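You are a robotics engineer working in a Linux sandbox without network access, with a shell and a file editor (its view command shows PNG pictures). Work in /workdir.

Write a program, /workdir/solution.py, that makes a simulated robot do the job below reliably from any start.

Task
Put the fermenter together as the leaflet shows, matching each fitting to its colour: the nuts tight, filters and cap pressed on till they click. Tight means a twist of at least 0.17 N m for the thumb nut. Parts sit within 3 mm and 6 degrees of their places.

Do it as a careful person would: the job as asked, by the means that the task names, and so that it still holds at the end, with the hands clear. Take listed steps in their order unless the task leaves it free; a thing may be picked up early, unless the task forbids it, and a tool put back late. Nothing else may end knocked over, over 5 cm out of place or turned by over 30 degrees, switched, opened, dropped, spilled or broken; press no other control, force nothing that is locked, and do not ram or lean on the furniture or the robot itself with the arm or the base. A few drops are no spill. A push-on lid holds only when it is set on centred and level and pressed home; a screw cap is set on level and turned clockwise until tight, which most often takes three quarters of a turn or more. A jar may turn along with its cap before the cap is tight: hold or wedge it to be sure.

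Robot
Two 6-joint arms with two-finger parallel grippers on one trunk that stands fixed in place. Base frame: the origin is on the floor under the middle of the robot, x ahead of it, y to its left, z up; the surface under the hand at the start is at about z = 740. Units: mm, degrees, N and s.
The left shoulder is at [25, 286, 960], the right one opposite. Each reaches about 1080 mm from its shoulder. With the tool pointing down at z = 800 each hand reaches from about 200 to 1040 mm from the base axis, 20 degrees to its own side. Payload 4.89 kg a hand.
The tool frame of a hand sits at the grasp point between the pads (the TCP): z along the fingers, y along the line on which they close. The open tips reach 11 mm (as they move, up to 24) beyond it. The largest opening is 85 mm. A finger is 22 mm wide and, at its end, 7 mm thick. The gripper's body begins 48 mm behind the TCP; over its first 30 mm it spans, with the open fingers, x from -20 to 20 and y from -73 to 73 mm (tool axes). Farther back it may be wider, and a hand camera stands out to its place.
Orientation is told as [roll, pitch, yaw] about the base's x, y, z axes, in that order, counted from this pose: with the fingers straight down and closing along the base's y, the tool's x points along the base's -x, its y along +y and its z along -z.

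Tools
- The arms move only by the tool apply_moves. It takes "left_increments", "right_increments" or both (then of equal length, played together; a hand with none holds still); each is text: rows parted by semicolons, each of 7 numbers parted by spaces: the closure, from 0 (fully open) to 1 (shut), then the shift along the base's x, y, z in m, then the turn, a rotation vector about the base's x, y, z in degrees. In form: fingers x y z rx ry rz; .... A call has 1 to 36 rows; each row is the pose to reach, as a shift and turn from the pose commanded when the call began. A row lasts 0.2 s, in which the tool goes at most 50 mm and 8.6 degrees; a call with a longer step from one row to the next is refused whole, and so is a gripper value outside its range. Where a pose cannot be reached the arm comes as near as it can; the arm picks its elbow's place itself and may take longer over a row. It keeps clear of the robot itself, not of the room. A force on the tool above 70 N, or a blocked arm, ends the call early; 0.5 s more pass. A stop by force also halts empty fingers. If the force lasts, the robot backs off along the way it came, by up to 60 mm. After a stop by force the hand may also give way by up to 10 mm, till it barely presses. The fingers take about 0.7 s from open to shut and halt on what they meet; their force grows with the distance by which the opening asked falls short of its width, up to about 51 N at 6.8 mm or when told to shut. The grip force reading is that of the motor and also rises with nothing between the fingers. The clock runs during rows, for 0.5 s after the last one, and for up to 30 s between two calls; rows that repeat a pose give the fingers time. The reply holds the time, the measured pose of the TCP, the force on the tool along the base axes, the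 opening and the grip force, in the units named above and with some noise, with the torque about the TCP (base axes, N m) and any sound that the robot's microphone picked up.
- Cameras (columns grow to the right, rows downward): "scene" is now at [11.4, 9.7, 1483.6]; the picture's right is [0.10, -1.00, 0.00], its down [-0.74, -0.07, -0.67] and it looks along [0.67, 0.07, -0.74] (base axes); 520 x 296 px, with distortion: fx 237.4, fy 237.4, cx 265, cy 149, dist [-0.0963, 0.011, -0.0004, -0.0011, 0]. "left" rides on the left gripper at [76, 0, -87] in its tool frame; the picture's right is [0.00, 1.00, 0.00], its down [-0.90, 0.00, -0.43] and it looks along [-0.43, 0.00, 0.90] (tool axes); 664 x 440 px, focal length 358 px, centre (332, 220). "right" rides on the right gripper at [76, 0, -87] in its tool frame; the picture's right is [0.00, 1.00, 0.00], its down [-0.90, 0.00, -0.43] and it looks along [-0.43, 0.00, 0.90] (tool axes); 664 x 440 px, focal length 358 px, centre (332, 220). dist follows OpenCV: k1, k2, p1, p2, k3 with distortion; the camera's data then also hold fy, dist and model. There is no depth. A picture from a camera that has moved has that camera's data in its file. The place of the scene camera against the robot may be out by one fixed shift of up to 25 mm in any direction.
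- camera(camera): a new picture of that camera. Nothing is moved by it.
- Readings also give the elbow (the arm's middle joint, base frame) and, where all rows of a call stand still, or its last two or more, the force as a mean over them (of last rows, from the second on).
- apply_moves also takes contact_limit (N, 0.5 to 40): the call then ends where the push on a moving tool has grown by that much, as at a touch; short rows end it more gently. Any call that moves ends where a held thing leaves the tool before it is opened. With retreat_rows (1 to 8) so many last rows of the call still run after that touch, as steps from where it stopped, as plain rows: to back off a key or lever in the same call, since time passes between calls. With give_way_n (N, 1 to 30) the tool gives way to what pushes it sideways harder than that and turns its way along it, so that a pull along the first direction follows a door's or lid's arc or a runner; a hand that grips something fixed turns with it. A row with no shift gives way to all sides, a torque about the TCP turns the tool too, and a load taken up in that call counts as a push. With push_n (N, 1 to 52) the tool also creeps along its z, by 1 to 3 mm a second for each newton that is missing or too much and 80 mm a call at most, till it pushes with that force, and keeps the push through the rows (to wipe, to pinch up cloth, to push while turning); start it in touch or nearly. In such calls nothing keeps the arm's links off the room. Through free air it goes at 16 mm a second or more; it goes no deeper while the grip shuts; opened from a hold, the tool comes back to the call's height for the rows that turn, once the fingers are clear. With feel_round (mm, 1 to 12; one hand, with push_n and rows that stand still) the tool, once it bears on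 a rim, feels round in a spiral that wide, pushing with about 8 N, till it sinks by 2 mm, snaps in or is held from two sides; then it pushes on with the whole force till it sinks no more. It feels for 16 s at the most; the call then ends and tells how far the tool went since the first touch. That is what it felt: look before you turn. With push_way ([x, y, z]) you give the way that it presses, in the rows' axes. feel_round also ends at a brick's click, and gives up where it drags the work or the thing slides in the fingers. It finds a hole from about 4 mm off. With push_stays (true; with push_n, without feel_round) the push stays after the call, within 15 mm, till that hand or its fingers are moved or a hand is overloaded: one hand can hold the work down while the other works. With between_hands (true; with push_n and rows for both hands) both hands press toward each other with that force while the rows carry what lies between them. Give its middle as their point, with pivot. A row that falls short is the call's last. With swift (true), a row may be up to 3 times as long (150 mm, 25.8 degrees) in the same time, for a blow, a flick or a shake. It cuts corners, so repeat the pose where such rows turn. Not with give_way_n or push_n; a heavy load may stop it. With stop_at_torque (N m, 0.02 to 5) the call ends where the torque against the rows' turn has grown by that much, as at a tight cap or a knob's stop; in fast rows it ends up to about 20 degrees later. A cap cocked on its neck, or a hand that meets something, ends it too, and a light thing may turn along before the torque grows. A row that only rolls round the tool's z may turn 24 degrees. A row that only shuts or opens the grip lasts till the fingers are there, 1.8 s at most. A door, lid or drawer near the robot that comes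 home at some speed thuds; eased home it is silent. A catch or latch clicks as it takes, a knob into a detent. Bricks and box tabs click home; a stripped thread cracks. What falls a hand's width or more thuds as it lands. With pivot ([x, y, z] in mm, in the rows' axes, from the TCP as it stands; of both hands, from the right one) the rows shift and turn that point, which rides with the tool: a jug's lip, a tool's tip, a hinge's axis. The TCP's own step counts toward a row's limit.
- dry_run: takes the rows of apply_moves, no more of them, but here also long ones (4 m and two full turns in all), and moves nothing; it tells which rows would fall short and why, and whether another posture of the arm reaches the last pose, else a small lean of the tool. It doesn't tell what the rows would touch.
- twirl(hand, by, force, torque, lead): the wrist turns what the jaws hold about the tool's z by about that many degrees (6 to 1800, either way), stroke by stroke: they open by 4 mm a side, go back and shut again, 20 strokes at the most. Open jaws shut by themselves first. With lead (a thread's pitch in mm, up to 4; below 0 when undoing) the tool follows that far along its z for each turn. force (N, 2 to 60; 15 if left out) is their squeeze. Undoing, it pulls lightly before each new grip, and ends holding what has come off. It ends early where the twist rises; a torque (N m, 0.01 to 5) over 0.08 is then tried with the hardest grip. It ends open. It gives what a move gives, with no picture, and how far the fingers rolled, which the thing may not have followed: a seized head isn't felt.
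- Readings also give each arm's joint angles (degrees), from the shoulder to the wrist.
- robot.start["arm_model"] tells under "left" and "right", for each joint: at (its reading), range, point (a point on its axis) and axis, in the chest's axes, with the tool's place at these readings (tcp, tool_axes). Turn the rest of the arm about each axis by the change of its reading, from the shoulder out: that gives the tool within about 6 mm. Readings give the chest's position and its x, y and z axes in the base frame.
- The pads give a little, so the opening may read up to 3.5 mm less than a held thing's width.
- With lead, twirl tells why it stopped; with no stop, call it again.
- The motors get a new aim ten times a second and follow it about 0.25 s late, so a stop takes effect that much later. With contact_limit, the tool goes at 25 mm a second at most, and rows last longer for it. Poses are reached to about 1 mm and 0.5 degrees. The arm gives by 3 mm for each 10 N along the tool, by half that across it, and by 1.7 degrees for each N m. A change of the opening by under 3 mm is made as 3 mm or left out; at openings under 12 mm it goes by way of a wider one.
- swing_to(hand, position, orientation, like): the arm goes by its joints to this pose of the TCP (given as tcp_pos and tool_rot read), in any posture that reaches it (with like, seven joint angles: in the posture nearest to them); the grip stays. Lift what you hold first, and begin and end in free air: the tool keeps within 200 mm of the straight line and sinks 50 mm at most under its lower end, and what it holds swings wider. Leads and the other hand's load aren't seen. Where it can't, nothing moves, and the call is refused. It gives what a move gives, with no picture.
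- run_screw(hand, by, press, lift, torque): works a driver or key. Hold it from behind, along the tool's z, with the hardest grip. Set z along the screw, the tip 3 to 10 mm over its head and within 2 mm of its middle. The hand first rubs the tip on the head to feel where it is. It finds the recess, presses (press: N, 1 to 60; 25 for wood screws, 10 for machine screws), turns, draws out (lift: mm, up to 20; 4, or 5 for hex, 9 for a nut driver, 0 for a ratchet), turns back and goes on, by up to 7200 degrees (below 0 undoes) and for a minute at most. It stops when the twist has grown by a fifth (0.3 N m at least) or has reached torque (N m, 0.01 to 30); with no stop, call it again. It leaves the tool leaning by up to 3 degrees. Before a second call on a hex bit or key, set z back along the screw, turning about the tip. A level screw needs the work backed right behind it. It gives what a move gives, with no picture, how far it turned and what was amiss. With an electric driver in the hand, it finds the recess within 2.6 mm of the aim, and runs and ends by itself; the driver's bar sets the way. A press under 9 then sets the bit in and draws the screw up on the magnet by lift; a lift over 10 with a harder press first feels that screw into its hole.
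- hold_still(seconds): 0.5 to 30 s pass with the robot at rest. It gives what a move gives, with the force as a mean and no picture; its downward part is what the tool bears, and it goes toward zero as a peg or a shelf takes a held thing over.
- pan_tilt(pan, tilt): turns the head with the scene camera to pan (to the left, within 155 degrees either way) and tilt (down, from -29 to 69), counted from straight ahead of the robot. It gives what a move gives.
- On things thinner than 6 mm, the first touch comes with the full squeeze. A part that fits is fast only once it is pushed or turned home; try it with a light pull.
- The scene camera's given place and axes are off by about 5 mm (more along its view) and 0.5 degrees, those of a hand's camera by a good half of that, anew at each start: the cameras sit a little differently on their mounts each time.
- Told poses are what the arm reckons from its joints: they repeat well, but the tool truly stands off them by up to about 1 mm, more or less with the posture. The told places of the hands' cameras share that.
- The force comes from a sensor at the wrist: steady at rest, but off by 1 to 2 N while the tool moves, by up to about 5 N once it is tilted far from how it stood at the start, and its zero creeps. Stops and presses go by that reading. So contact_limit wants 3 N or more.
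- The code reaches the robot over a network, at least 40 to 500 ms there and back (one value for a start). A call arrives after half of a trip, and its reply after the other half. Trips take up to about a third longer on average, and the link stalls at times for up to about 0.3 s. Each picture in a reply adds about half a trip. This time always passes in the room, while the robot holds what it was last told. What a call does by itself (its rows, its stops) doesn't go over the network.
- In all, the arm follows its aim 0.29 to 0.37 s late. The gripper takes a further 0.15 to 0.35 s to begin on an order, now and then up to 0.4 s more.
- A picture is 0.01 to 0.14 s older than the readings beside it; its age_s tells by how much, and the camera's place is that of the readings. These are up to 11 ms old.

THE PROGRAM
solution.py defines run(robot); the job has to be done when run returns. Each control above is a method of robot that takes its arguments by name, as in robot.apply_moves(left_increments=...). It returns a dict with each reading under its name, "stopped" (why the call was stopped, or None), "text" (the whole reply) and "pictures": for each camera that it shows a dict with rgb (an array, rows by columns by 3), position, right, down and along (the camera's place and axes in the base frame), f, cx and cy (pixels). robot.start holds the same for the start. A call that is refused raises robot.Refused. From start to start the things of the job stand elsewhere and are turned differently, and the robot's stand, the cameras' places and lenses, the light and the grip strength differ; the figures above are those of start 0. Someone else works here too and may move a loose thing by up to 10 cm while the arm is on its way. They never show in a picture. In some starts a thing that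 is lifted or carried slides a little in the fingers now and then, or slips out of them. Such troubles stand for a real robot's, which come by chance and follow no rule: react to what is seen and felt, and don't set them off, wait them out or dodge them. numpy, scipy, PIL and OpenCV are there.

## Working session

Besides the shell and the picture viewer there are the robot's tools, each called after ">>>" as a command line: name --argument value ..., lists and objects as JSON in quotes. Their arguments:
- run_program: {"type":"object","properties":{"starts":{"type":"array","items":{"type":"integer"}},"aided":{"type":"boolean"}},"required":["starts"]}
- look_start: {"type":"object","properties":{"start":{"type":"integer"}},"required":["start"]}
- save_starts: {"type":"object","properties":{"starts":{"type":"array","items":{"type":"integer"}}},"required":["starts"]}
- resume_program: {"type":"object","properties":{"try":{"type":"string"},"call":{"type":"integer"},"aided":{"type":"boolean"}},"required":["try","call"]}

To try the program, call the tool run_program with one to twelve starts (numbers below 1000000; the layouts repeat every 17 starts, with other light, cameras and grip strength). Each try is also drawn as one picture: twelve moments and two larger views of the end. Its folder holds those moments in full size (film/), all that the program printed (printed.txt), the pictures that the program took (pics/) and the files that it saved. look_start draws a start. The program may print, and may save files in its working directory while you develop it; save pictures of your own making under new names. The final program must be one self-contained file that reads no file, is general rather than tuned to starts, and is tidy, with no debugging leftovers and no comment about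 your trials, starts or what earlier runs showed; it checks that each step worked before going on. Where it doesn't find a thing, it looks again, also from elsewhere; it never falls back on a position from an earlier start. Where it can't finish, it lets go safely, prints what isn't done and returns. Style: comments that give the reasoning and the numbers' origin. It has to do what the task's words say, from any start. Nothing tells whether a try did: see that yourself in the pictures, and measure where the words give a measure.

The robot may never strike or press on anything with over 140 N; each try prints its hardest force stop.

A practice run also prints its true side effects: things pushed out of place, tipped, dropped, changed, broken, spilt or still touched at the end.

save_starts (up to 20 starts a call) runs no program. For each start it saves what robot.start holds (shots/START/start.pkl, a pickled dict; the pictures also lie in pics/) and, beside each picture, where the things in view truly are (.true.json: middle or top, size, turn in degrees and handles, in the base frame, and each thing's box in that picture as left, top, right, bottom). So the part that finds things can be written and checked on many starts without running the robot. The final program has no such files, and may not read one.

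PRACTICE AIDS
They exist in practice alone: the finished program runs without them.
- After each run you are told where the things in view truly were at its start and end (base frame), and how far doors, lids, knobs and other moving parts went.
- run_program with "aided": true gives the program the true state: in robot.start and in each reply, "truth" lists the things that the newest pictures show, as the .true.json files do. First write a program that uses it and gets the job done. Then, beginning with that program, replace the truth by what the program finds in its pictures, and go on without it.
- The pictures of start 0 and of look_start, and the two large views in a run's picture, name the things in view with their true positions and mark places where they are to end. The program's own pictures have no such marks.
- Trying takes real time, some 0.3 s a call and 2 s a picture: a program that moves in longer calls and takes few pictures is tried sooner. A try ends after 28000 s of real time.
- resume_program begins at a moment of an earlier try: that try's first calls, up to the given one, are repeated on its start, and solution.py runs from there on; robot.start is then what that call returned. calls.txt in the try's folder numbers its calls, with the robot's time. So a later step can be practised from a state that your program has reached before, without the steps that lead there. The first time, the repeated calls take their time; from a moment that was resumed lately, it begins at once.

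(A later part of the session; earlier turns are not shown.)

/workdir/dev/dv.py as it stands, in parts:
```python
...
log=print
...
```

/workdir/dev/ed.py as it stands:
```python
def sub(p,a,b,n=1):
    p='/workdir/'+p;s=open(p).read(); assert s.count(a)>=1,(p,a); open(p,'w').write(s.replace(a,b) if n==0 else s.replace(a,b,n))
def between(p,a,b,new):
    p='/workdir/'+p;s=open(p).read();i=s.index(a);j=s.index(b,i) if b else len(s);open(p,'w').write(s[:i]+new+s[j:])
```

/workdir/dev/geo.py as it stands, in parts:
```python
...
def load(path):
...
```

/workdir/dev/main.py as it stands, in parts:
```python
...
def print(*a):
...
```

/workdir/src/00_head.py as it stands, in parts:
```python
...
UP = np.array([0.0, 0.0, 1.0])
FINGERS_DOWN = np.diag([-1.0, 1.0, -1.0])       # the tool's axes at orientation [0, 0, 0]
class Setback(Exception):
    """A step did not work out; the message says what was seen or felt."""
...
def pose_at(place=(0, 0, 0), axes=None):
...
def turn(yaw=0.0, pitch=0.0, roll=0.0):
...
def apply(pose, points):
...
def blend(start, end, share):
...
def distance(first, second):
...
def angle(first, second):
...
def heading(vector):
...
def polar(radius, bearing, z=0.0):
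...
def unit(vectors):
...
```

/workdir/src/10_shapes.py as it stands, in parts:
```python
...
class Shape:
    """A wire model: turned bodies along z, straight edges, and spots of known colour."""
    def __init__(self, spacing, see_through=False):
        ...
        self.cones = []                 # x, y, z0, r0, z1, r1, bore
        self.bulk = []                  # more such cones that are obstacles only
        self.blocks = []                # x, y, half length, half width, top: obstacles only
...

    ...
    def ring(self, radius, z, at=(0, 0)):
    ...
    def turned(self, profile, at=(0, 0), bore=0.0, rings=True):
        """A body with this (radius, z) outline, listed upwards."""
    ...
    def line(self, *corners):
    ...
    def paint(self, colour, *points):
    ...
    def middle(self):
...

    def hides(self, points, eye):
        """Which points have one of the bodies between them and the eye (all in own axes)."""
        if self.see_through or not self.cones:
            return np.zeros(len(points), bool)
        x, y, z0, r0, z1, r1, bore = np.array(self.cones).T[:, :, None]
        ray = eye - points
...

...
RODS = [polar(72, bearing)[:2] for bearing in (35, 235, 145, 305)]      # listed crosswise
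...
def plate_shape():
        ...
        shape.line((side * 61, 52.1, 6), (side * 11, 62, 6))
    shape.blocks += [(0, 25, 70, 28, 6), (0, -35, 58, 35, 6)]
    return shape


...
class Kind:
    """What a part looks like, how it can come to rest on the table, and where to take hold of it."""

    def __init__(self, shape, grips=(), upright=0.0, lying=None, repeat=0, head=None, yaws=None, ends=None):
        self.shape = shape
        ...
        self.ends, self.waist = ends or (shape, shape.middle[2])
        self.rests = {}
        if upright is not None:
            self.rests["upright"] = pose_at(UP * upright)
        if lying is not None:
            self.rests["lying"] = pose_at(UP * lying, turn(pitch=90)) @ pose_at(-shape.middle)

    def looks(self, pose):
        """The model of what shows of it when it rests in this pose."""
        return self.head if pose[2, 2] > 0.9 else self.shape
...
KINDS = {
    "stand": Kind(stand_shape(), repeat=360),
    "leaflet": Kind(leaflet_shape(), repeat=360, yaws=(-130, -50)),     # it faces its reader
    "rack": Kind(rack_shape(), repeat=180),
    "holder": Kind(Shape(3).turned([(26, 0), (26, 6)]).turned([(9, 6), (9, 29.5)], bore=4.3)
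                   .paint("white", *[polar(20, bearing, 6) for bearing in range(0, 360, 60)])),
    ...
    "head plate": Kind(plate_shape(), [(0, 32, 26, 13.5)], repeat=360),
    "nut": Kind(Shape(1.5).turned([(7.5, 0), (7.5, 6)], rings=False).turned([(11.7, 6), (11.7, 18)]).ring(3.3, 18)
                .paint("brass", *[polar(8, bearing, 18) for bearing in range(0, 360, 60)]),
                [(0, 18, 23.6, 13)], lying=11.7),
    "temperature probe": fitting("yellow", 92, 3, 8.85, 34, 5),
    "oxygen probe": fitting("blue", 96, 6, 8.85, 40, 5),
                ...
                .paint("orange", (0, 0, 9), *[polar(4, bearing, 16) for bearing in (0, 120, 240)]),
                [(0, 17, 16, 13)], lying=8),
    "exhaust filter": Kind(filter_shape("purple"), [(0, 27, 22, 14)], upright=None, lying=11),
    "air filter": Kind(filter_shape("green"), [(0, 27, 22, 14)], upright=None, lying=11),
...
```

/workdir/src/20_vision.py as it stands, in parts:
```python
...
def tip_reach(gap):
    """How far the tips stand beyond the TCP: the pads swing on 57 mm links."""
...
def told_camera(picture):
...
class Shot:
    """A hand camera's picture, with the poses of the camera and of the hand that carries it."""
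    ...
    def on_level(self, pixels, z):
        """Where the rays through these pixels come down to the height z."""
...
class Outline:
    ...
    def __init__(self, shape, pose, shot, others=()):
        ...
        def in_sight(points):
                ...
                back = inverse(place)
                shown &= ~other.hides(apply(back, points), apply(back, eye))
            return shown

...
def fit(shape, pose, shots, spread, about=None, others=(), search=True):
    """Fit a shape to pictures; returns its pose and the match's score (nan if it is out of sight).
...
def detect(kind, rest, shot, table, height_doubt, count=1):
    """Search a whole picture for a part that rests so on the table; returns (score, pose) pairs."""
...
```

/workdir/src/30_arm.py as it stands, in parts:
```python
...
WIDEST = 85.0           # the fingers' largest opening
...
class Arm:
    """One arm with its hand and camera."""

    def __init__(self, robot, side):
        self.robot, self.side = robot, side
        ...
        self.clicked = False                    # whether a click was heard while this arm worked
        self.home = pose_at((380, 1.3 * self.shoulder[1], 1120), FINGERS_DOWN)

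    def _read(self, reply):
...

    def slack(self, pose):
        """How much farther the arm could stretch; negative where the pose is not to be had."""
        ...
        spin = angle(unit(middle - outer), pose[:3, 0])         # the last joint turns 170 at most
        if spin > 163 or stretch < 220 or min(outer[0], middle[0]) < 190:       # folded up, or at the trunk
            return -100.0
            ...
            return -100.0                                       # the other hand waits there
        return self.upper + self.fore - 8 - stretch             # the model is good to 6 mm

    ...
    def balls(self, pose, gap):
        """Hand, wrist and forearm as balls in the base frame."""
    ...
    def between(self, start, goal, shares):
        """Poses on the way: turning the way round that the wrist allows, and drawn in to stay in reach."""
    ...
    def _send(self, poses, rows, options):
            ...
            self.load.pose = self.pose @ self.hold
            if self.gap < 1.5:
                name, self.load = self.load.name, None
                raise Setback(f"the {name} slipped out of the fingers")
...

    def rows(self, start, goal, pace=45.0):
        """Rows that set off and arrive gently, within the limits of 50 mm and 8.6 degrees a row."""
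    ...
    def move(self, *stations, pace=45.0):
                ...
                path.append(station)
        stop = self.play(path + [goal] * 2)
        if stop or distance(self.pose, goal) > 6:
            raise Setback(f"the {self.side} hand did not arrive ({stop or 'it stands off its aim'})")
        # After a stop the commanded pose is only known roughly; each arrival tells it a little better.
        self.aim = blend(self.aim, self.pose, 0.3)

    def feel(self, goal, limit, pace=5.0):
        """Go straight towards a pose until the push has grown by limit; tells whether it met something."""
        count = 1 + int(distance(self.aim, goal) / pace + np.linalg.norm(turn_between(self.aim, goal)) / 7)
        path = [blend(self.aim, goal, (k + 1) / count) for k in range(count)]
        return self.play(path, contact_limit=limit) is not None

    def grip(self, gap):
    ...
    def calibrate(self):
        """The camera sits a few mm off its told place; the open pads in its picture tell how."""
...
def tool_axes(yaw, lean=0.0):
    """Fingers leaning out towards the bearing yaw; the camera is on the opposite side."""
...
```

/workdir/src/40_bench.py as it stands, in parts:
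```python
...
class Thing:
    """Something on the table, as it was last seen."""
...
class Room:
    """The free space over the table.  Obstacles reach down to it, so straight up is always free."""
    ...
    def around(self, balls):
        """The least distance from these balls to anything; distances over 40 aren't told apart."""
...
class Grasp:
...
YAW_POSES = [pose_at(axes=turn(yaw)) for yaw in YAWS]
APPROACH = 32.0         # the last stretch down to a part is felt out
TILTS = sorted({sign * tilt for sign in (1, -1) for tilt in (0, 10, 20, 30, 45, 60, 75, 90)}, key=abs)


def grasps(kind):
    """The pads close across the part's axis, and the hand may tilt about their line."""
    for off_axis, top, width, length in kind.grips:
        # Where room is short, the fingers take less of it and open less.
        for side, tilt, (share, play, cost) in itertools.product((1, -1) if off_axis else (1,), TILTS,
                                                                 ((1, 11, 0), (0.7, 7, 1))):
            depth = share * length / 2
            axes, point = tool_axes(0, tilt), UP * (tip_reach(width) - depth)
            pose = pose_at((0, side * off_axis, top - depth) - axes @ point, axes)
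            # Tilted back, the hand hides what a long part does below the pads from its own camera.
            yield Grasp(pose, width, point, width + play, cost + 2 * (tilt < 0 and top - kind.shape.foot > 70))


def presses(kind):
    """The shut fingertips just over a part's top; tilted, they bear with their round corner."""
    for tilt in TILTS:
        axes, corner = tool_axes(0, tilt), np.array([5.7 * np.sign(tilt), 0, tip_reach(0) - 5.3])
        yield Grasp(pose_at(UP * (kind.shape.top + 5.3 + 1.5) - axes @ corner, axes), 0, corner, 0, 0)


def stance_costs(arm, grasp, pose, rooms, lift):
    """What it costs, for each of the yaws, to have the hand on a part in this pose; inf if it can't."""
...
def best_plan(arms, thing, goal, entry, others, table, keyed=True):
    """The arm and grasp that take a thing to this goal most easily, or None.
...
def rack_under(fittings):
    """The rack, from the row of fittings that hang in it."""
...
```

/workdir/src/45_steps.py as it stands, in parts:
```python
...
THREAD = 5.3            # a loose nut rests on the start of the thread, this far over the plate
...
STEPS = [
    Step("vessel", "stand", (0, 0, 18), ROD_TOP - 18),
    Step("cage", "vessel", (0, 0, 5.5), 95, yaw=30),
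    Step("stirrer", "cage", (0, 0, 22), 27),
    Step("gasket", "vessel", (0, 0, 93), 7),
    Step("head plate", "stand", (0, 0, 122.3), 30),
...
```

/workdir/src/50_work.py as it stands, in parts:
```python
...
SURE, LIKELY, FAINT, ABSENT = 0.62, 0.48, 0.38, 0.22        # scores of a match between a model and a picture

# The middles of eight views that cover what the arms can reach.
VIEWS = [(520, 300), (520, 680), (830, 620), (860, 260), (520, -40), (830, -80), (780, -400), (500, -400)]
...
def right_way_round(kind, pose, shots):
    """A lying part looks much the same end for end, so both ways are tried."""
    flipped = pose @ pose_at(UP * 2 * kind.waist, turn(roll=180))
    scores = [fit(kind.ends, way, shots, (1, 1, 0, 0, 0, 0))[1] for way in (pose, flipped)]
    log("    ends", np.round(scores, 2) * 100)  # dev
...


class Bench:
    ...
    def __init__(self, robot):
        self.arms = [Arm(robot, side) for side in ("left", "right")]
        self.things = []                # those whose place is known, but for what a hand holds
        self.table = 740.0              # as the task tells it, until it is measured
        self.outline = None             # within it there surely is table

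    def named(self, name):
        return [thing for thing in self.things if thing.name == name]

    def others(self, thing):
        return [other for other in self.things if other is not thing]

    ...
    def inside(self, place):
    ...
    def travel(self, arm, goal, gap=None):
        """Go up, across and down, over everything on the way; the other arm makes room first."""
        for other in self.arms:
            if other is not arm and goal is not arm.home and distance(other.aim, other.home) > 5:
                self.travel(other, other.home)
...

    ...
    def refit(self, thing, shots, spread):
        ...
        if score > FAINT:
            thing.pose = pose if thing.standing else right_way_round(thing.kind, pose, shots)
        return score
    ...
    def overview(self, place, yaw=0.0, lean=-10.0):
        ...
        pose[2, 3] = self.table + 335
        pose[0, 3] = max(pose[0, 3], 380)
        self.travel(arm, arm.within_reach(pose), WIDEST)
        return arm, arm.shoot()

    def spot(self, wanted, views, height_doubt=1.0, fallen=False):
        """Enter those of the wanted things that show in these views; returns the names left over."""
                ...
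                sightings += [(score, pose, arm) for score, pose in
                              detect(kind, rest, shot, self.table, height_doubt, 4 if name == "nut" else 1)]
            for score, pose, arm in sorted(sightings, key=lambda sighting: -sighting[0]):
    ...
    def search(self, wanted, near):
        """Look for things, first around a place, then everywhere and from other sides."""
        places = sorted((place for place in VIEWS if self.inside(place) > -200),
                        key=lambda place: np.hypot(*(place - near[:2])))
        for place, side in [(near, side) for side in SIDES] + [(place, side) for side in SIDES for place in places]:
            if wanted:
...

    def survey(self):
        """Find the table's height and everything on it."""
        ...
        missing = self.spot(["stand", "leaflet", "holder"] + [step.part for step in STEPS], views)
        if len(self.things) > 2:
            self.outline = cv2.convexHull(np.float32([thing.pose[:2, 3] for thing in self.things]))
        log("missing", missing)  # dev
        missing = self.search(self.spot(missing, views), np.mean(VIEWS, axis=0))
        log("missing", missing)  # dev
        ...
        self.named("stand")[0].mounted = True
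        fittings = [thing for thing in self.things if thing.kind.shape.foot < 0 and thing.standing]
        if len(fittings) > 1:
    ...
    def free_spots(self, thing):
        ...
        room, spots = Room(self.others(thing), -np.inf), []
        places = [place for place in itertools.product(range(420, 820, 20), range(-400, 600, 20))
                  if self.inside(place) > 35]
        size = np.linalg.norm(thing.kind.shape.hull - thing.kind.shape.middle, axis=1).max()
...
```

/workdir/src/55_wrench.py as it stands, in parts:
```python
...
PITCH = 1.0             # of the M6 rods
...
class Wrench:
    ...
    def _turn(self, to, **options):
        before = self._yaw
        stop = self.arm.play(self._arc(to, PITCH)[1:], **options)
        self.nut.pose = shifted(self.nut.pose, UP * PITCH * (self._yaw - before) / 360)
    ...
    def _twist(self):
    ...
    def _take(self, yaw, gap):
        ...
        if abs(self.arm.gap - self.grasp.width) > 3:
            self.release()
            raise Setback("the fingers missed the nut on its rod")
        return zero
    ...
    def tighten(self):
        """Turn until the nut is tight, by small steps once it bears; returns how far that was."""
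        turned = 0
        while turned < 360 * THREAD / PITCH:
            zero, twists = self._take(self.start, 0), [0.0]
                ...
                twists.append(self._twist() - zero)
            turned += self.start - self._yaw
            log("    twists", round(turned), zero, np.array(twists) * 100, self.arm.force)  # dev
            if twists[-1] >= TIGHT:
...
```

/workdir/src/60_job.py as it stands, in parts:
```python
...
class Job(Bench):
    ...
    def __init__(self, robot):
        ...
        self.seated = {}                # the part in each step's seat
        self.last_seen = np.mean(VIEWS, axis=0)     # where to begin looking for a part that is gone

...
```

```bash
cd /workdir && python3 - <<'EOF'
import json
for l in open('runs/013_start117/truth.txt'):
    c,t=json.loads(l)
    if c in (117,187,192,1100) or 158<c<180:
        print(c,[(x['centre'],x['tilt']) for x in t if 'nut' in x['name']])
EOF
sed -n '/=== step 6/,/=== step 7/p' runs/013_start117/log.txt | cut -c1-170 | head -30; grep -A1 -E "^#(112|113) " runs/013_start117/raw.txt | sed -E 's/\| joint angles[^|]*\]//' | cut -c1-420; python3 dev/tile.py v/a.png 5 0.8 0 $(ls runs/013_start117/o01[0-9][0-9]*nut.jpg | sed -n '1p;2p;9,20p')
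```

```text
166 [([707.0, -151.0, 879.0], 0), ([577.0, -342.0, 750.0], 0), ([642.0, -28.0, 940.0], 180)]
174 [([707.0, -152.0, 879.0], 0), ([577.0, -342.0, 750.0], 0), ([641.0, -27.0, 941.0], 180)]
187 [([707.0, -152.0, 879.0], 0), ([577.0, -342.0, 750.0], 0), ([638.0, -28.0, 883.0], 180)]
192 [([707.0, -152.0, 879.0], 0), ([577.0, -342.0, 750.0], 0), ([638.0, -28.0, 883.0], 180)]
[157 440s] === step 6 nut real 489
[157 440s] plan nut [ 447.7 -317.9  749.4] right cost 0.7 open 34.6 | yaw -0 lean 0 slack 526 | yaw -26 lean 0 slack 193 [639.8 -27.3 874.5]
[159 446s]   refit nut 0.75 [-0.6  0.6 -0.4] [0. 0. 0.]
[161 450s]   refit nut 0.67 [-0.2  0.1 -0.7] [0. 0. 0.]
[163 454s]   gripped 24.00 23.60 [-0.6  0.6  1. ] [-0.4 -0.2 -0.2]
[166 461s]     warily 0.63 0.67
[166 461s]   hold 0.63 [-0.6 -0.1  1.1] [0.1 0.4 0. ] 24.00 [-0.7  0.8  0. ]
[166 461s]   refit head plate 0.84 [ 0.3 -0.1  0.1] [ 0.  0. -0.]
[168 466s]   lowered 7 [ 0.1 -0.3  5.4] [-1.   0.3  0.8] False
[169 467s]   lowered 12 [-0.1 -0.3  4.9] [-0.7  0.3  0.5] False
[170 472s]     !! None stopped in row 3 (right hand): it sank and bears again, or is held from two sides; the commanded pose is now the measured one
[170 472s]   felt round [-1.8  0.6 -3.1] stopped in row 3 (right hand): it sank and bears again, or is held from two sides; the commanded pose is now the measured one
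[171 473s]   lowered 7 [-1.8  0.6 -3.1] [-0.8  1.   0.9] False
[174 477s]     warily 0.67 0.70
[174 477s]   hold 0.67 [-0.3  0.1  0.7] [-0.1  0.  -0. ] 24.00 [-0.8  1.  -0.1]
[174 477s]   refit head plate 0.83 [-0.3 -0.1  0. ] [0. 0. 0.]
[176 482s]   lowered 7 [ 0.1 -0.3  4.7] [-1.2  0.7  1.5] False
[177 483s]   lowered 12 [-0.3 -0.5  4.1] [-0.9  0.6  0.2] False
[178 486s]     !! None stopped in row 3 (right hand): it sank and bears again, or is held from two sides; the commanded pose is now the measured one
[178 486s]   felt round [-1.   0.1 -4.1] stopped in row 3 (right hand): it sank and bears again, or is held from two sides; the commanded pose is now the measured one
[179 488s]   lowered 7 [-1.   0.1 -4.1] [-0.1  0.8  0.8] False
[182 492s]     warily 0.69 0.69
[182 492s]   hold 0.69 [ 0.1 -0.1  0.7] [0.  0.1 0. ] 23.60 [-0.8  0.8 -0.1]
[182 492s]   refit head plate 0.83 [-0.3  0.1 -0.2] [0.  0.  0.1]
[184 497s]   lowered 7 [-0.4 -0.3  2.3] [-0.6  0.8 -0.1] False
[187 504s]   refit head plate 0.84 [-0.1 -0.2  0.3] [0.  0.  0.1]
[187 504s]     warily 0.77 0.80
[187 504s]   inspect nut 0.77 [-1.9 -0.3 -0.6] [0. 0. 0.]
[187 504s]   wrench left 320 0.00 34.60 163.38
[190 517s]   refit head plate 0.85 [ 0.5 -0.9 -0.4] [0.  0.  0.1]
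#112 apply_moves {'right_increments': '6 rows .. 1.00000 0.00000 0.00000 0.03200 0.00000 0.00000 0.00000'}
time_s: 320.3 | tcp_pos: [488.4, -336.4, 801.8] | tool_rot: [0.0, 0.0, -10.0] | contact_force: [-0.5, 0.5, 0.2] | mean force: [-0.5, 0.36, 0.53] | ft_torque: [-0.06, -0.08, -0.02] | finger_gap: 0.0 | gripper_force: 35.8  | stopped in row 6 (right hand): the held thing left the tool; the commanded pose is now the measured one STOP=stopped in row 6 (right hand): the held thing left the tool; the commanded pose is now t
--
#113 apply_moves {'right_increments': '7 rows .. 0.59294 0.00000 0.00000 0.03200 0.00000 0.00000 0.00000'}
time_s: 322.9 | tcp_pos: [488.2, -336.4, 833.6] | tool_rot: [0.0, 0.1, -10.0] | contact_force: [-0.1, 0.9, 0.3] | mean force: [-0.38, 0.94, 0.26] | ft_torque: [-0.14, -0.02, -0.01] | finger_gap: 34.8 | gripper_force: 0.0 
```

View /workdir/v/a.png

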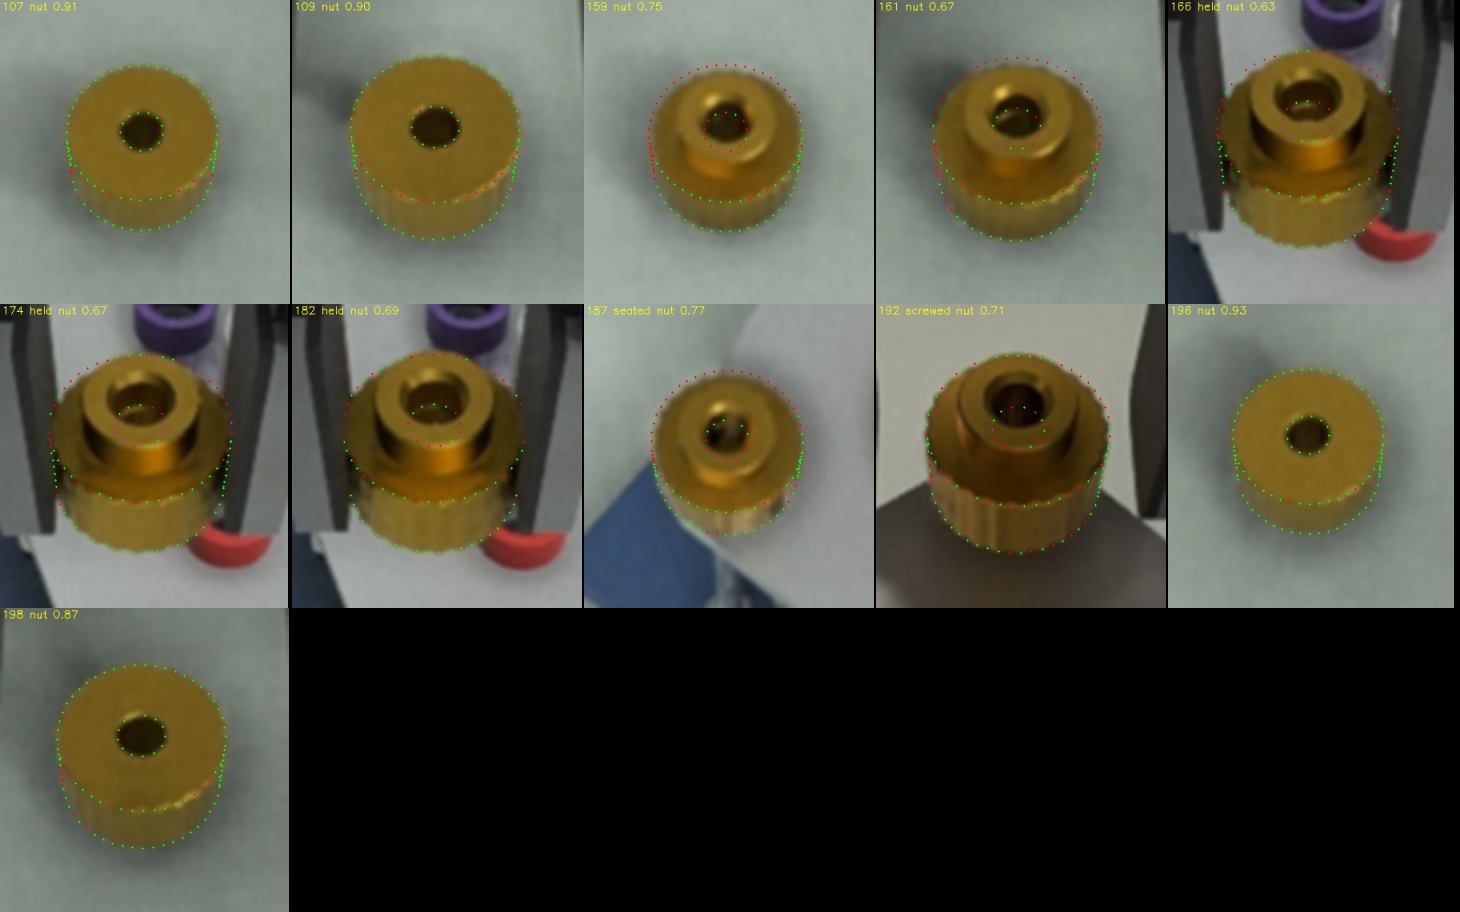

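```bash
cd /workdir
python3 - <<'EOF'
import json,glob,numpy as np,pickle,os
R=[]
for s in sorted(map(int,os.listdir('shots'))):
  Q={}
  for f in glob.glob(f'shots/{s}/pics/*.true.json'):
    for t in json.load(open(f))['things']: Q[t['name']+str(t['centre'])]=t['centre']
  st=np.array([v for k,v in Q.items() if 'stand' in k][0])
  j=json.load(open(f'shots/{s}/pics/000_scene.json'));p=np.array(j['position']);a=np.array(j['along'])
  g=p+a*(740-p[2])/a[2]
  u=st[:2]/np.hypot(*st[:2]);v=np.array([-u[1],u[0]])
  P=np.array([x for k,x in Q.items() if 'leaflet' not in k])[:,:2]-st[:2]
  R.append([(g-st)[:2]@u,(g-st)[:2]@v,(P@u).min(),(P@u).max(),(P@v).min(),(P@v).max()])
R=np.array(R);print(R.min(0).round(),R.max(0).round(),R.mean(0).round())
EOF
cat dev/t9.py; python3 -c "
import pickle,numpy as np
np.set_printoptions(precision=1,suppress=True)
d=pickle.load(open('shots/112/start.pkl','rb'))
for s in ('left','right'): print({k:np.array(v).round(1).tolist() for k,v in d['arm_model'][s].items() if k in ('range','at')}, d['arm_model'][s]['point'][0], d[s+'_tool_rot'], d[s+'_elbow'])"
```

```text
[-158. -174. -424.   68. -512.  310.] [ 310.  235. -127.  298. -369.  540.] [ -46.   26. -261.  145. -413.  429.]
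from dv import *
from multiprocessing import Pool
NAMES={'fermenter stand':'stand','glass vessel':'vessel','baffle cage':'cage','stirrer motor':'motor','thumb nut':'nut'}
class R: pass
def one(s):
    st=pickle.load(open(f'../shots/{s}/start.pkl','rb'));r=R();r.start=st
    arms=[Arm(r,'left'),Arm(r,'right')];seen={}
    for f in sorted(glob.glob(f'../shots/{s}/**/*.true.json',recursive=True)):
        d=json.load(open(f));d=d if isinstance(d,list) else d.get('things',d)
        for t in d: seen[(t['name'],round(t['centre'][0]),round(t['centre'][1]))]=t
    tz=[t for t in seen.values() if 'stand' in t['name']][0]['foot_top_z'][0];T=[]
    for t in seen.values():
        n=NAMES.get(t['name'],t['name']);T.append(Thing(n,pose_at((*t['centre'][:2],tz),turn(t['yaw']+{'cage':30,'stirrer':-90}.get(n,0)))@list(KINDS[n].rests.values())[0]))
    T.append(rack_under([t for t in T if t.kind.head is not t.kind.shape]))
    out=[];t0=time.time()
    for step in STEPS:
        c=[t for t in T if t.name==step.part and not t.mounted]
        if not c: continue
        th=c[0];goal=[t for t in T if t.name==step.base][0].pose@pose_at(step.seat,turn(step.yaw))
        p=best_plan(arms,th,goal,step.entry,[t for t in T if t is not th],tz)
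        out.append(step.part[:4]+':'+('NONE' if not p else '%s%d/%.0f'%(p.arm.side[0],round(angle(p.grasp.pose[:3,2],-UP)),p.cost)))
        th.pose=goal;th.mounted=True
    return s,' '.join(out),round(time.time()-t0)
for r in Pool(2).imap(one,range(17)): print(*r)
{'at': [43.4, 11.0, 0.0, 86.3, 97.2, 90.0, 43.4], 'range': [[-170.0, 170.0], [-95.0, 112.0], [0.0, 0.0], [2.0, 164.0], [-66.0, 273.0], [-170.0, 170.0], [-175.0, 175.0]]} [60.0, 420.0, 0.0] [0.0, 0.0, 0.0] [114.1, 359.0, 1376.8]
{'at': [-88.5, 1.7, 0.0, 89.7, 91.4, 90.0, -88.4], 'range': [[-170.0, 170.0], [-95.0, 112.0], [0.0, 0.0], [2.0, 164.0], [-66.0, 273.0], [-170.0, 170.0], [-175.0, 175.0]]} [60.0, -420.0, 0.0] [0.0, 0.0, 0.0] [67.0, -432.1, 1385.1]
```

```bash
cd /workdir/dev && cat > t18.py <<'EOF'
from dv import *
f='../runs/013_start112/pics/000_left.png'
j=json.load(open(f[:-4]+'.json'));j['rgb']=cv2.imread(f)
s=Shot(j,told_camera(j))
print('wall foot',s.on_level(np.array([[400,290],[545,192.]]),0))
print('table',s.on_level(np.array([[0,75],[455,428.]]),750))
print('door foot',s.on_level(np.array([[560,155],[663,85.]]),0))
EOF
python3 t18.py; grep -A1 -E "^#(9|10|11) " ../runs/013_start112/raw.txt | cut -c1-330; python3 tile.py ../v/a.png 2 1 0 ../runs/013_start112/p0004.png ../runs/013_start112/p0008.png
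```

```text
wall foot [[1178.81  205.12    0.  ]
 [ 758.73  678.68    0.  ]]
table [[ 331.5  -433.01  750.  ]
 [ 926.52  154.76  750.  ]]
door foot [[626.45 694.86   0.  ]
 [406.57 951.52   0.  ]]
#9 apply_moves {'left_increments': '13 rows .. 0.00000 0.01412 0.34227 0.00000 0.02784 0.01178 42.42537'}
time_s: 19.8 | tcp_pos: [478.7, 643.2, 1074.9] | tool_rot: [-0.1, 10.2, 44.0] | contact_force: [0.3, 0.9, -0.4] | mean force: [0.58, 1.27, -0.21] | ft_torque: [-0.12, 0.03, 0.01] | finger_gap: 85.1 | gripper_force: 0.1 | joint angles: [-44.5, 1.5, 0.0, 96.4, 87.7, 89.9, -0.4] STOP=None []
--
#10 camera {'camera': 'left'}
taken STOP=None ['taken']
--
#11 apply_moves {'left_increments': '12 rows .. 0.00000 0.29974 -0.04374 0.00003 0.05840 -0.03327 -19.86539'}
time_s: 22.5 | tcp_pos: [526.2, 624.8, 1076.6] | tool_rot: [-0.3, 10.7, 40.2] | contact_force: [0.2, 1.1, -0.3] | ft_torque: [-0.15, 0.01, 0.02] | finger_gap: 85.1 | gripper_force: 0.0 | joint angles: [-39.2, 6.5, 0.0, 90.7, 86.5, 89.5, 1.0] | the left wrist leant on something, up to 83 N | stops so far: 1 | stopped in row 5 (le
```

View /workdir/v/a.png

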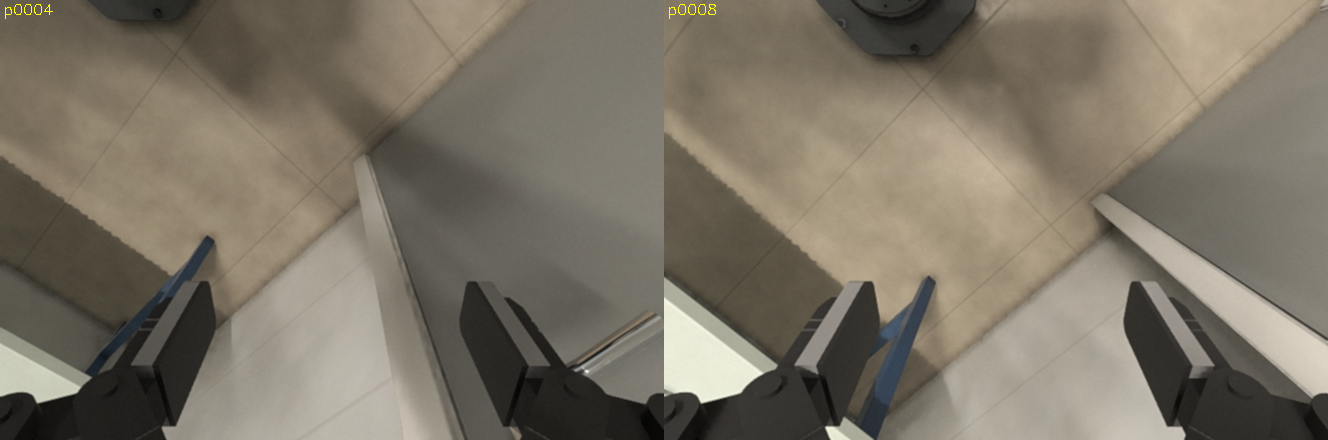

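```bash
cd /workdir/dev && python3 - <<'EOF'
from ed import *
A='src/30_arm.py'
sub(A,"def __init__(self, robot, side):","def __init__(self, robot, side, work):")
sub(A,"""        self.home = pose_at((380, 1.3 * self.shoulder[1], 1120), FINGERS_DOWN)
""","""        # An idle hand waits high up, swung outwards from the work.
        self.home, self.other_home = (
            pose_at(shoulder + polar(340, heading(work - shoulder) + 60 * np.sign(shoulder[1]), 160), FINGERS_DOWN)
            for shoulder in (self.shoulder, self.shoulder * (1, -1, 1)))
""")
between(A,"        if spin > 163 or stretch < 220","        return self.upper + self.fore - 8 - stretch",'''        if spin > 163 or stretch < 220 or min(np.hypot(*self.off_trunk(joint)) for joint in (outer, middle)) < 130:
            return -100.0                                       # folded up, or at the trunk
        if min(np.hypot(*joint[:2] - self.other_home[:2, 3]) for joint in (outer, middle, inner)) < 260:
            return -100.0
''')
sub(A,'''    def slack(self, pose):''','''    def off_trunk(self, place):
        """The level way out to a place from the line between the shoulders."""
        span = abs(self.shoulder[1])
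        return place[:2] - (self.shoulder[0], np.clip(place[1], -span, span))

    def slack(self, pose):''')
between(A,"        stop = self.play(path + [goal] * 2)","    def feel(",'''        stop = self.play(path + [goal] * 2)
        # After a stop or a push the commanded pose is only known roughly; each arrival tells it better.
        if not stop and distance(self.pose, goal) > 2:
            self.aim = self.pose
            stop = self.play(self.rows(self.aim, goal, pace) + [goal] * 2)
        if stop or distance(self.pose, goal) > 6:
            raise Setback(f"the {self.side} hand did not arrive ({stop or 'it stands off its aim'})")
        self.aim = blend(self.aim, self.pose, 0.3)

''')
sub(A,'''            if self.gap < 1.5:
                name''','''            if self.gap < 1.5 or "left the tool" in str(stop):
                name''')

W='src/50_work.py'
between(W,"# The middles of eight views","SIDES =","")
sub(W,'''        self.arms = [Arm(robot, side) for side in ("left", "right")]
        self.things = []                # those whose place is known, but for what a hand holds
        self.table = 740.0              # as the task tells it, until it is measured
        self.outline = None             # within it there surely is table
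''','''        self.table = 740.0              # as the task tells it, until it is measured
        head = told_camera(robot.start["pictures"]["scene"])    # the trunk may not face the work, the head does
        self.gaze = head[:3, 3] + head[:3, 2] * (self.table - head[2, 3]) / head[2, 2]
        self.arms = [Arm(robot, side, self.gaze) for side in ("left", "right")]
        self.things = []                # those whose place is known, but for what a hand holds
        self.lookouts = []              # the middles of views that cover the table
        self.outline = None             # within it there surely is table
''')
sub(W,'''        for other in self.arms:
            if other is not arm and goal''','''        if not arm.load and arm.gap > arm.asked_gap + 2:        # a setback has left it gripping something
            arm.grip(min(WIDEST, arm.gap + 10))
        for other in self.arms:
            if other is not arm and goal''')
sub(W,'''        pose[0, 3] = max(pose[0, 3], 380)
''','''        out = arm.off_trunk(pose[:3, 3])
        pose[:2, 3] += unit(out) * max(0, 320 - np.hypot(*out))
''')
sub(W,'''        places = sorted((place for place in VIEWS if self.inside(place) > -200),
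                        key=lambda place: np.hypot(*(place - near[:2])))
''','''        places = sorted(self.lookouts, key=lambda place: np.linalg.norm(place - near))
''')
between(W,"    def survey(self):","        if len(self.things) > 2:",'''    def find_stand(self):
        """Its rough pose, from where the head looks or from beside that."""
        for side, across in itertools.product(SIDES, (0, -250, 250)):
            _, shot = self.overview(self.gaze + polar(across, heading(self.gaze) + 90), *side)
            for score, pose in detect(KINDS["stand"], np.eye(4), shot, self.table, 6):
                if score > LIKELY:
                    return pose
        raise Setback("the stand is nowhere to be seen")

    def survey(self):
        """Find the table's height and everything on it."""
        self.things = []
        for arm in self.arms:
            self.travel(arm, arm.home)
        for arm in self.arms:
            arm.calibrate()
        pose = self.find_stand()
        self.lookouts = [pose[:3, 3] + turn(heading(pose[:3, 3])) @ (ahead, across, 0) for ahead, across in LOOKOUTS]
        views = [self.overview(place) for place in self.lookouts]
        shots = [shot for _, shot in views]

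        # Seen from several places, the stand tells the table's height.
        stand = Thing("stand", fit(KINDS["stand"].shape, pose, shots, (3, 3, 5, 0, 0, 1))[0])
        stand.mounted, self.things, self.table = True, [stand], stand.pose[2, 3]
        log("table", self.table, stand.pose[:3, 3] - pose[:3, 3])  # dev
        missing = self.spot(["leaflet", "holder"] + [step.part for step in STEPS], views)
''')
between(W,"        missing = self.search(self.spot(missing, views)","        fittings = [",'''        self.search(self.spot(missing, views), stand.middle)
        for thing in self.things:
            if thing.standing:
                self.refit(thing, shots, 1.5)
''')
sub(W,"SIDES =","""# Beyond the stand and to its left: eight views of 800 x 440 mm show each place at least twice.
LOOKOUTS = [(-220, 140), (-220, 420), (90, 420), (90, 140), (-220, -140), (90, -140), (90, -420), (-220, -420)]
SIDES =""")
sub(W,'''        places = [place for place in itertools.product(range(420, 820, 20), range(-400, 600, 20))
                  if self.inside(place) > 35]''','''        places = [place for place in itertools.product(range(420, 820, 20), range(-800, 800, 20))
                  if self.inside(place) > 35]''')
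sub(W,"def spot(self, wanted, views, height_doubt=1.0, fallen=False):","def spot(self, wanted, views, fallen=False):")
sub(W,"detect(kind, rest, shot, self.table, height_doubt, 4","detect(kind, rest, shot, self.table, 1.0, 4")
sub(W,'''thing.pose = pose if thing.standing else right_way_round(thing.kind, pose, shots)''',
 '''may_be_flipped = not thing.standing or "upside down" in thing.kind.rests
            thing.pose = right_way_round(thing.kind, pose, shots) if may_be_flipped else pose''')
sub(W,'"""A lying part looks much','"""A part may look much')
sub(W,"(1, 1, 0, 0, 0, 0))[1] for way in (pose, flipped)]","(1.5, 1.5, 0, 0, 0, 0))[1] for way in (pose, flipped)]")

J='src/60_job.py'
sub(J,"self.last_seen = np.mean(VIEWS, axis=0)     # where","self.last_seen = self.gaze      # where")

S='src/10_shapes.py'
sub(S,"# more such cones that are obstacles only","# more such cones, without edges, around what juts out")
sub(S,'''    def hides(self, points, eye):
        """Which points have one of the bodies between them and the eye (all in own axes)."""''','''    def hides(self, points, eye, roughly=False):
        """Which points have one of the bodies between them and the eye (all in own axes)."""''')
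sub(S,"np.array(self.cones).T[:, :, None]","np.array(self.cones + roughly * self.bulk).T[:, :, None]")
sub('src/20_vision.py',"other.hides(apply(back, points), apply(back, eye))","other.hides(apply(back, points), apply(back, eye), roughly=True)")
sub(S,"    shape.blocks += [(0, 25, 70, 28, 6), (0, -35, 58, 35, 6)]\n","    shape.bulk += [(0, 0, 0, 72, 6, 72, 0)] + [(*0.8 * rod, 0, 26, 6, 26, 0) for rod in RODS]\n")
sub(S,"head=None, yaws=None, ends=None):","head=None, yaws=None, ends=None,\n                 flips=False):")
sub(S,'''        self.rests = {}
''','''        self.rests = {}                 # the first is how it is laid out, the others how it may fall
''')
sub(S,'''@ pose_at(-shape.middle)
''','''@ pose_at(-shape.middle)
        if flips:
            self.rests["upright"], self.rests["upside down"] = np.eye(4), pose_at(UP * shape.top, turn(roll=180))
''')
between(S,'''    "nut": Kind(''','''    "temperature probe"''','''    "nut": Kind(Shape(1.5).turned([(7.5, 0), (7.5, 6)]).turned([(11.7, 6), (11.7, 18)]).ring(4.4, 0).ring(3.3, 18)
                .paint("brass", *[polar(8, bearing, 17) for bearing in range(0, 360, 60)]),
                [(0, 18, 23.6, 13)], lying=11.7, flips=True),
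''')
sub(S,"[(0, 17, 16, 13)], lying=8),","[(0, 17, 16, 13)], lying=8, flips=True),")
sub(S,"upright=None, lying=11),","upright=None, lying=11, flips=True),",0)

B='src/40_bench.py'
between(B,"def grasps(kind):","def presses(kind):",'''def grasps(kind):
    """The pads close across the part's axis, and the hand may tilt about their line."""
    for (off_axis, top, width, length), tilt in itertools.product(kind.grips, TILTS):
        # Where room is short, the fingers open less and take less of it, at last only with one corner.
        corner = -5.7 * np.sign(tilt * (90 - abs(tilt)))
        for across, depth, below_top, play, cost in ((0, 0.5 * length, 0.5 * length, 11, 0),
                                                     (0, 0.35 * length, 0.35 * length, 7, 1),
                                                     (corner, 5.3, 2.5, 7, 4)):
            axes, point = tool_axes(0, tilt), np.array([across, 0, tip_reach(width) - depth])
            height = top - below_top if abs(tilt) <= 90 else top - length + below_top / 2 - 2
            # Tilted back, the hand hides what a long part does below the pads from its own camera.
            cost += 2 * (tilt < 0 and top - kind.shape.foot > 70)
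            for side in (1, -1) if off_axis else (1,):
                yield Grasp(pose_at((0, side * off_axis, height) - axes @ point, axes), width, point, width + play, cost)


''')
sub(B,"(0, 10, 20, 30, 45, 60, 75, 90)}","(0, 10, 20, 30, 45, 60, 75, 90, 120, 135, 150)}")

R='src/55_wrench.py'
sub(R,"self._arc(to, PITCH)[1:]","self._arc(to, PITCH)")
between(R,"        turned = 0\n        while turned <","            turned += self.start",'''        turned, small_steps = 0, 2
        while turned < 360 * THREAD / PITCH:
            zero, twist = self._take(self.start, 0), 0.0
            twists = []  # dev
            while self._yaw > self.end + 1 and twist < TIGHT:
                # The twist grows by up to 0.04 N m a degree, and a fast turn stops 20 degrees late.
                if small_steps:
                    self._turn(max(self.end, self._yaw - 6))
                    twist = self._twist() - zero
                    small_steps = 3 if twist > 0.06 else small_steps - 1
                elif self._turn(self.end, stop_at_torque=0.12):
                    small_steps = 4
                twists.append(round(twist * 100))  # dev
''')
between(R,'''            log("    twists"''','''        self.release()
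        raise Setback("a nut keeps''','''            log("    twists", round(turned), zero, *twists, self.arm.force)  # dev
            if twist >= TIGHT:
                self.release()          # the sensor's zero shifts as the hand turns: read it again
                log("    released", twist + zero - self._twist())  # dev
                if twist + zero - self._twist() > TIGHT - 0.03:
                    return turned
''')
EOF
cat > t9.py <<'EOF'
from dv import *
from multiprocessing import Pool
NAMES={'fermenter stand':'stand','glass vessel':'vessel','baffle cage':'cage','stirrer motor':'motor','thumb nut':'nut','pipe cap':'cap','stirrer holder':'holder'}
class R: pass
def world(s):
    st=pickle.load(open(f'../shots/{s}/start.pkl','rb'));r=R();r.start=st
    job=Job(r);seen={}
    for q in os.listdir('../shots'):
      if int(q)%17==s%17 and (int(q) in (95,112,129))==(s in (95,112,129)):
        for f in sorted(glob.glob(f'../shots/{q}/**/*.true.json',recursive=True)):
          for t in json.load(open(f))['things']: seen[(t['name'],round(t['centre'][0]),round(t['centre'][1]))]=t
    tz=[t for t in json.load(open(f'../shots/{s}/pics/000_scene.true.json'))['things'] if 'stand' in t['name']][0]['foot_top_z'][0];T=[]
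    for t in seen.values():
        n=NAMES.get(t['name'],t['name'])
        if n=='leaflet': T.append(Thing(n,pose_at((*t['centre'][:2],tz),turn(t['yaw']))@pose_at((0,-75,0))))
        elif n in KINDS: T.append(Thing(n,pose_at((*t['centre'][:2],tz),turn(t['yaw']+{'cage':30,'stirrer':-90}.get(n,0)))@list(KINDS[n].rests.values())[0]))
    T.append(rack_under([t for t in T if t.kind.shape.foot<0]))
    job.things,job.table=T,tz;job.outline=cv2.convexHull(np.float32([t.pose[:2,3] for t in T]))
    return job
def short(p): return 'NONE' if not p else '%s%d/%.0f'%(p.arm.side[0],round(angle(p.grasp.pose[:3,2],-UP)),p.cost)
def one(s):
    job=world(s);out=[];t0=time.time()
    for step in STEPS:
        c=[t for t in job.named(step.part) if not t.mounted]
        if not c: continue
        th=c[0];goal=job.seat(step)
        p=best_plan(job.arms,th,goal,step.entry,job.others(th),job.table)
        if not p:
            try: q=job.relay(th,goal,step.entry)
            except Setback: q=None
        out.append(step.part[:4]+':'+(short(p) if p else 'via '+short(q)))
        th.pose=goal;th.mounted=True
    return s,' '.join(out),round(time.time()-t0)
if __name__=='__main__':
  for r in Pool(2).imap(one,list(map(int,sys.argv[1:]))): print(*r)
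EOF
python3 t9.py 112 10 7 6 9 0 12
```

```text
112 vess:r0/0 cage:r0/2 stir:r45/5 gask:r0/1 head:r0/1 nut:r10/1 nut:r0/1 nut:r0/1 nut:r0/1 temp:r0/1 oxyg:r0/1 acid:r0/1 samp:r0/1 exha:r0/1 air :r0/4 moto:r0/1 7
10 vess:l0/1 cage:l0/3 stir:l45/5 gask:l0/1 head:l0/3 nut:l10/2 nut:r0/1 nut:l0/1 nut:l20/3 temp:r30/5 oxyg:r20/5 acid:r20/4 samp:r10/4 exha:r10/3 air :r45/11 moto:l20/3 9
7 vess:l0/2 cage:via l0/4 stir:l30/11 gask:r0/2 head:l10/4 nut:l0/1 nut:r0/1 nut:r0/1 temp:r10/3 oxyg:r10/3 acid:r10/4 samp:r0/2 exha:r0/1 air :r0/4 moto:r10/2 13
6 vess:l0/0 cage:l0/2 stir:r30/5 gask:r0/1 head:l10/2 nut:l0/1 nut:l0/1 nut:r10/1 temp:l0/1 oxyg:r0/1 acid:l0/1 samp:r0/1 exha:l0/1 air :r0/4 moto:r0/0 5
9 vess:l0/0 cage:l0/2 stir:via NONE gask:l0/1 head:l0/1 nut:l0/1 nut:l0/1 nut:l0/1 temp:l0/1 oxyg:l0/1 acid:l0/1 samp:l0/2 exha:l0/1 air :l0/4 moto:l0/0 16
0 vess:l0/0 cage:l0/2 stir:r60/12 gask:l0/1 head:l0/1 nut:l0/1 nut:l0/1 nut:r10/2 temp:r0/1 oxyg:r0/1 acid:r0/1 samp:r0/3 exha:r0/2 air :r0/5 moto:l0/0 6
12 vess:l0/0 cage:l0/2 stir:r45/6 gask:l0/1 head:l0/1 nut:l0/1 nut:r0/1 nut:l0/1 temp:r0/1 oxyg:r0/1 acid:r0/1 samp:r0/2 exha:l0/1 air :r0/4 moto:l0/0 5
```

```bash
cd /workdir/dev && cat > t21.py <<'EOF'
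from t9 import *
job=world(9)
for step in STEPS[:2]:
    th=job.named(step.part)[0];th.pose=job.seat(step);th.mounted=True
th=job.named('stirrer')[0];print(th.middle,heading(th.pose[:3,2]),job.free_spots(th))
print([(t.name,t.middle[:2].round()) for t in job.things if np.linalg.norm(t.middle-th.middle)<220])
rooms=Room([th],job.table),Room(job.others(th),-np.inf)
for arm in job.arms:
  for g in grasps(th.kind):
    c=stance_costs(arm,g,th.pose,rooms,32)
    if np.isfinite(c).any(): print(arm.side,round(np.sign(-g.pose[2,0])*angle(g.pose[:3,2],-UP)),g.cost,round(c.min(),1),end=' | ')
EOF
python3 t21.py
```

```text
[651.  217.  755.6] -61.0 [(580, -20), (520, 40), (660, 0), (600, 200), (500, 340), (560, 280)]
[('stand', array([684., 406.])), ('vessel', array([684., 406.])), ('cage', array([684., 406.])), ('stirrer', array([651., 217.])), ('exhaust cooler', array([738., 225.])), ('acidity probe', array([747., 182.])), ('sampling pipe', array([756., 139.])), ('temperature probe', array([765.,  96.])), ('nut', array([514., 149.])), ('nut', array([479., 221.])), ('nut', array([614.,  84.])), ('rack', array([761., 118.]))]
```

```bash
cd /workdir/dev && cat >> t21.py <<'EOF'
print()
for arm in job.arms:
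  for g in grasps(th.kind):
    for y in YAW_POSES:
      tool=th.pose@y@g.pose
      if tool[2,2]>-.49 or abs(tool[2,1])>.12 or g.cost not in (1,3): continue
      b=arm.balls(tool,g.opening)
      print(arm.side[0],round(np.sign(-g.pose[2,0])*angle(g.pose[:3,2],-UP)),round(arm.slack(tool)),[round(r.around(b),1) for r in rooms],end=' | ')
EOF
python3 t21.py | tail -1; cd ..; for s in 9 26 43 60 111; do python3 -c "
import json
for c in ('left','right'):
  print($s,c,[t.get('box') for t in json.load(open('shots/$s/pics/000_%s.true.json'%c))['things'] if t['name']=='stirrer'],end=';')"; done
```

```text
l 30 45 [3.5, -48.9] | l -30 45 [-16.6, -48.9] | l 45 100 [3.5, -21.0] | l -45 100 [3.5, -21.0] | l 60 157 [3.5, -16.3] | l -60 157 [3.5, -16.3] | l -75 215 [3.5, -10.6] | l 75 215 [3.5, -10.6] | l -90 271 [3.5, -4.3] | l 90 271 [3.5, -4.3] | l -120 373 [-4.9, 15.7] | l 120 373 [-4.9, 15.7] | l 135 401 [-8.2, 13.0] | l -135 401 [-8.2, 13.0] | l 150 407 [-16.6, 2.5] | l -150 407 [-10.1, 2.5] | r 30 89 [3.5, -48.9] | r -30 89 [-16.6, -48.9] | r 45 92 [3.5, -21.0] | r -45 92 [3.5, -21.0] | r 60 87 [3.5, -16.3] | r -60 87 [3.5, -16.3] | r -75 75 [3.5, -10.6] | r 75 75 [3.5, -10.6] | r -90 58 [3.5, -4.3] | r 90 58 [3.5, -4.3] | r -120 8 [-4.9, 15.7] | r 120 8 [-4.9, 15.7] | r 135 -19 [-8.2, 13.0] | r -135 -19 [-8.2, 13.0] | r 150 -50 [-16.6, 2.5] | r -150 -50 [-10.1, 2.5] | 9 left [[102, 282, 161, 317]];9 right [[466, 191, 562, 237]];26 left [[120, 223, 183, 259]];26 right [[438, 231, 510, 265]];43 left [[90, 251, 160, 292]];43 right [[452, 229, 524, 263]];60 left [[112, 273, 168, 305]];60 right [[458, 177, 545, 220]];111 left [[141, 245, 201, 279]];111 right [[444, 189, 537, 234]];
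```

```bash
cd /workdir && python3 dev/tile.py v/a.png 2 2.2 0 shots/26/pics/000_left.png@0,160,330,440 shots/60/pics/000_right.png@334,120,664,400; grep -n "rack_shape" -A4 src_run010/10_shapes.py | head -8; python3 -c "
import json
print([t for t in json.load(open('shots/26/pics/000_left.true.json'))['things'] if t['name'] in('stirrer','exhaust cooler')])"; grep -o '{"name": "[a-z ]*rack"[^}]*}' runs/013_start1*/truth.txt | head -1
```

```text
193:def rack_shape():
194-    shape = Shape(10).line((-135, -18, RACK_TOP), (135, -18, RACK_TOP))
195-    shape.blocks += [(0, 0, 136, 19, RACK_TOP), (0, 0, 136, 32, 7)]
196-    return shape
197-
--
235:    "rack": Kind(rack_shape(), repeat=180),
236-    "holder": Kind(Shape(3).turned([(26, 0), (26, 6)]).turned([(9, 6), (9, 29.5)], bore=4.3)
[{'name': 'stirrer', 'centre': [651.0, 217.0, 762.0], 'size': [40.0, 35.0, 106.0], 'yaw': 29.0, 'tilt': 90, 'foot_top_z': [744.0, 780.0], 'box': [120, 223, 183, 259]}, {'name': 'exhaust cooler', 'centre': [738.0, 225.0, 875.0], 'size': [20.0, 20.0, 90.0], 'yaw': -78.0, 'tilt': 0, 'foot_top_z': [830.0, 920.0]}]
```

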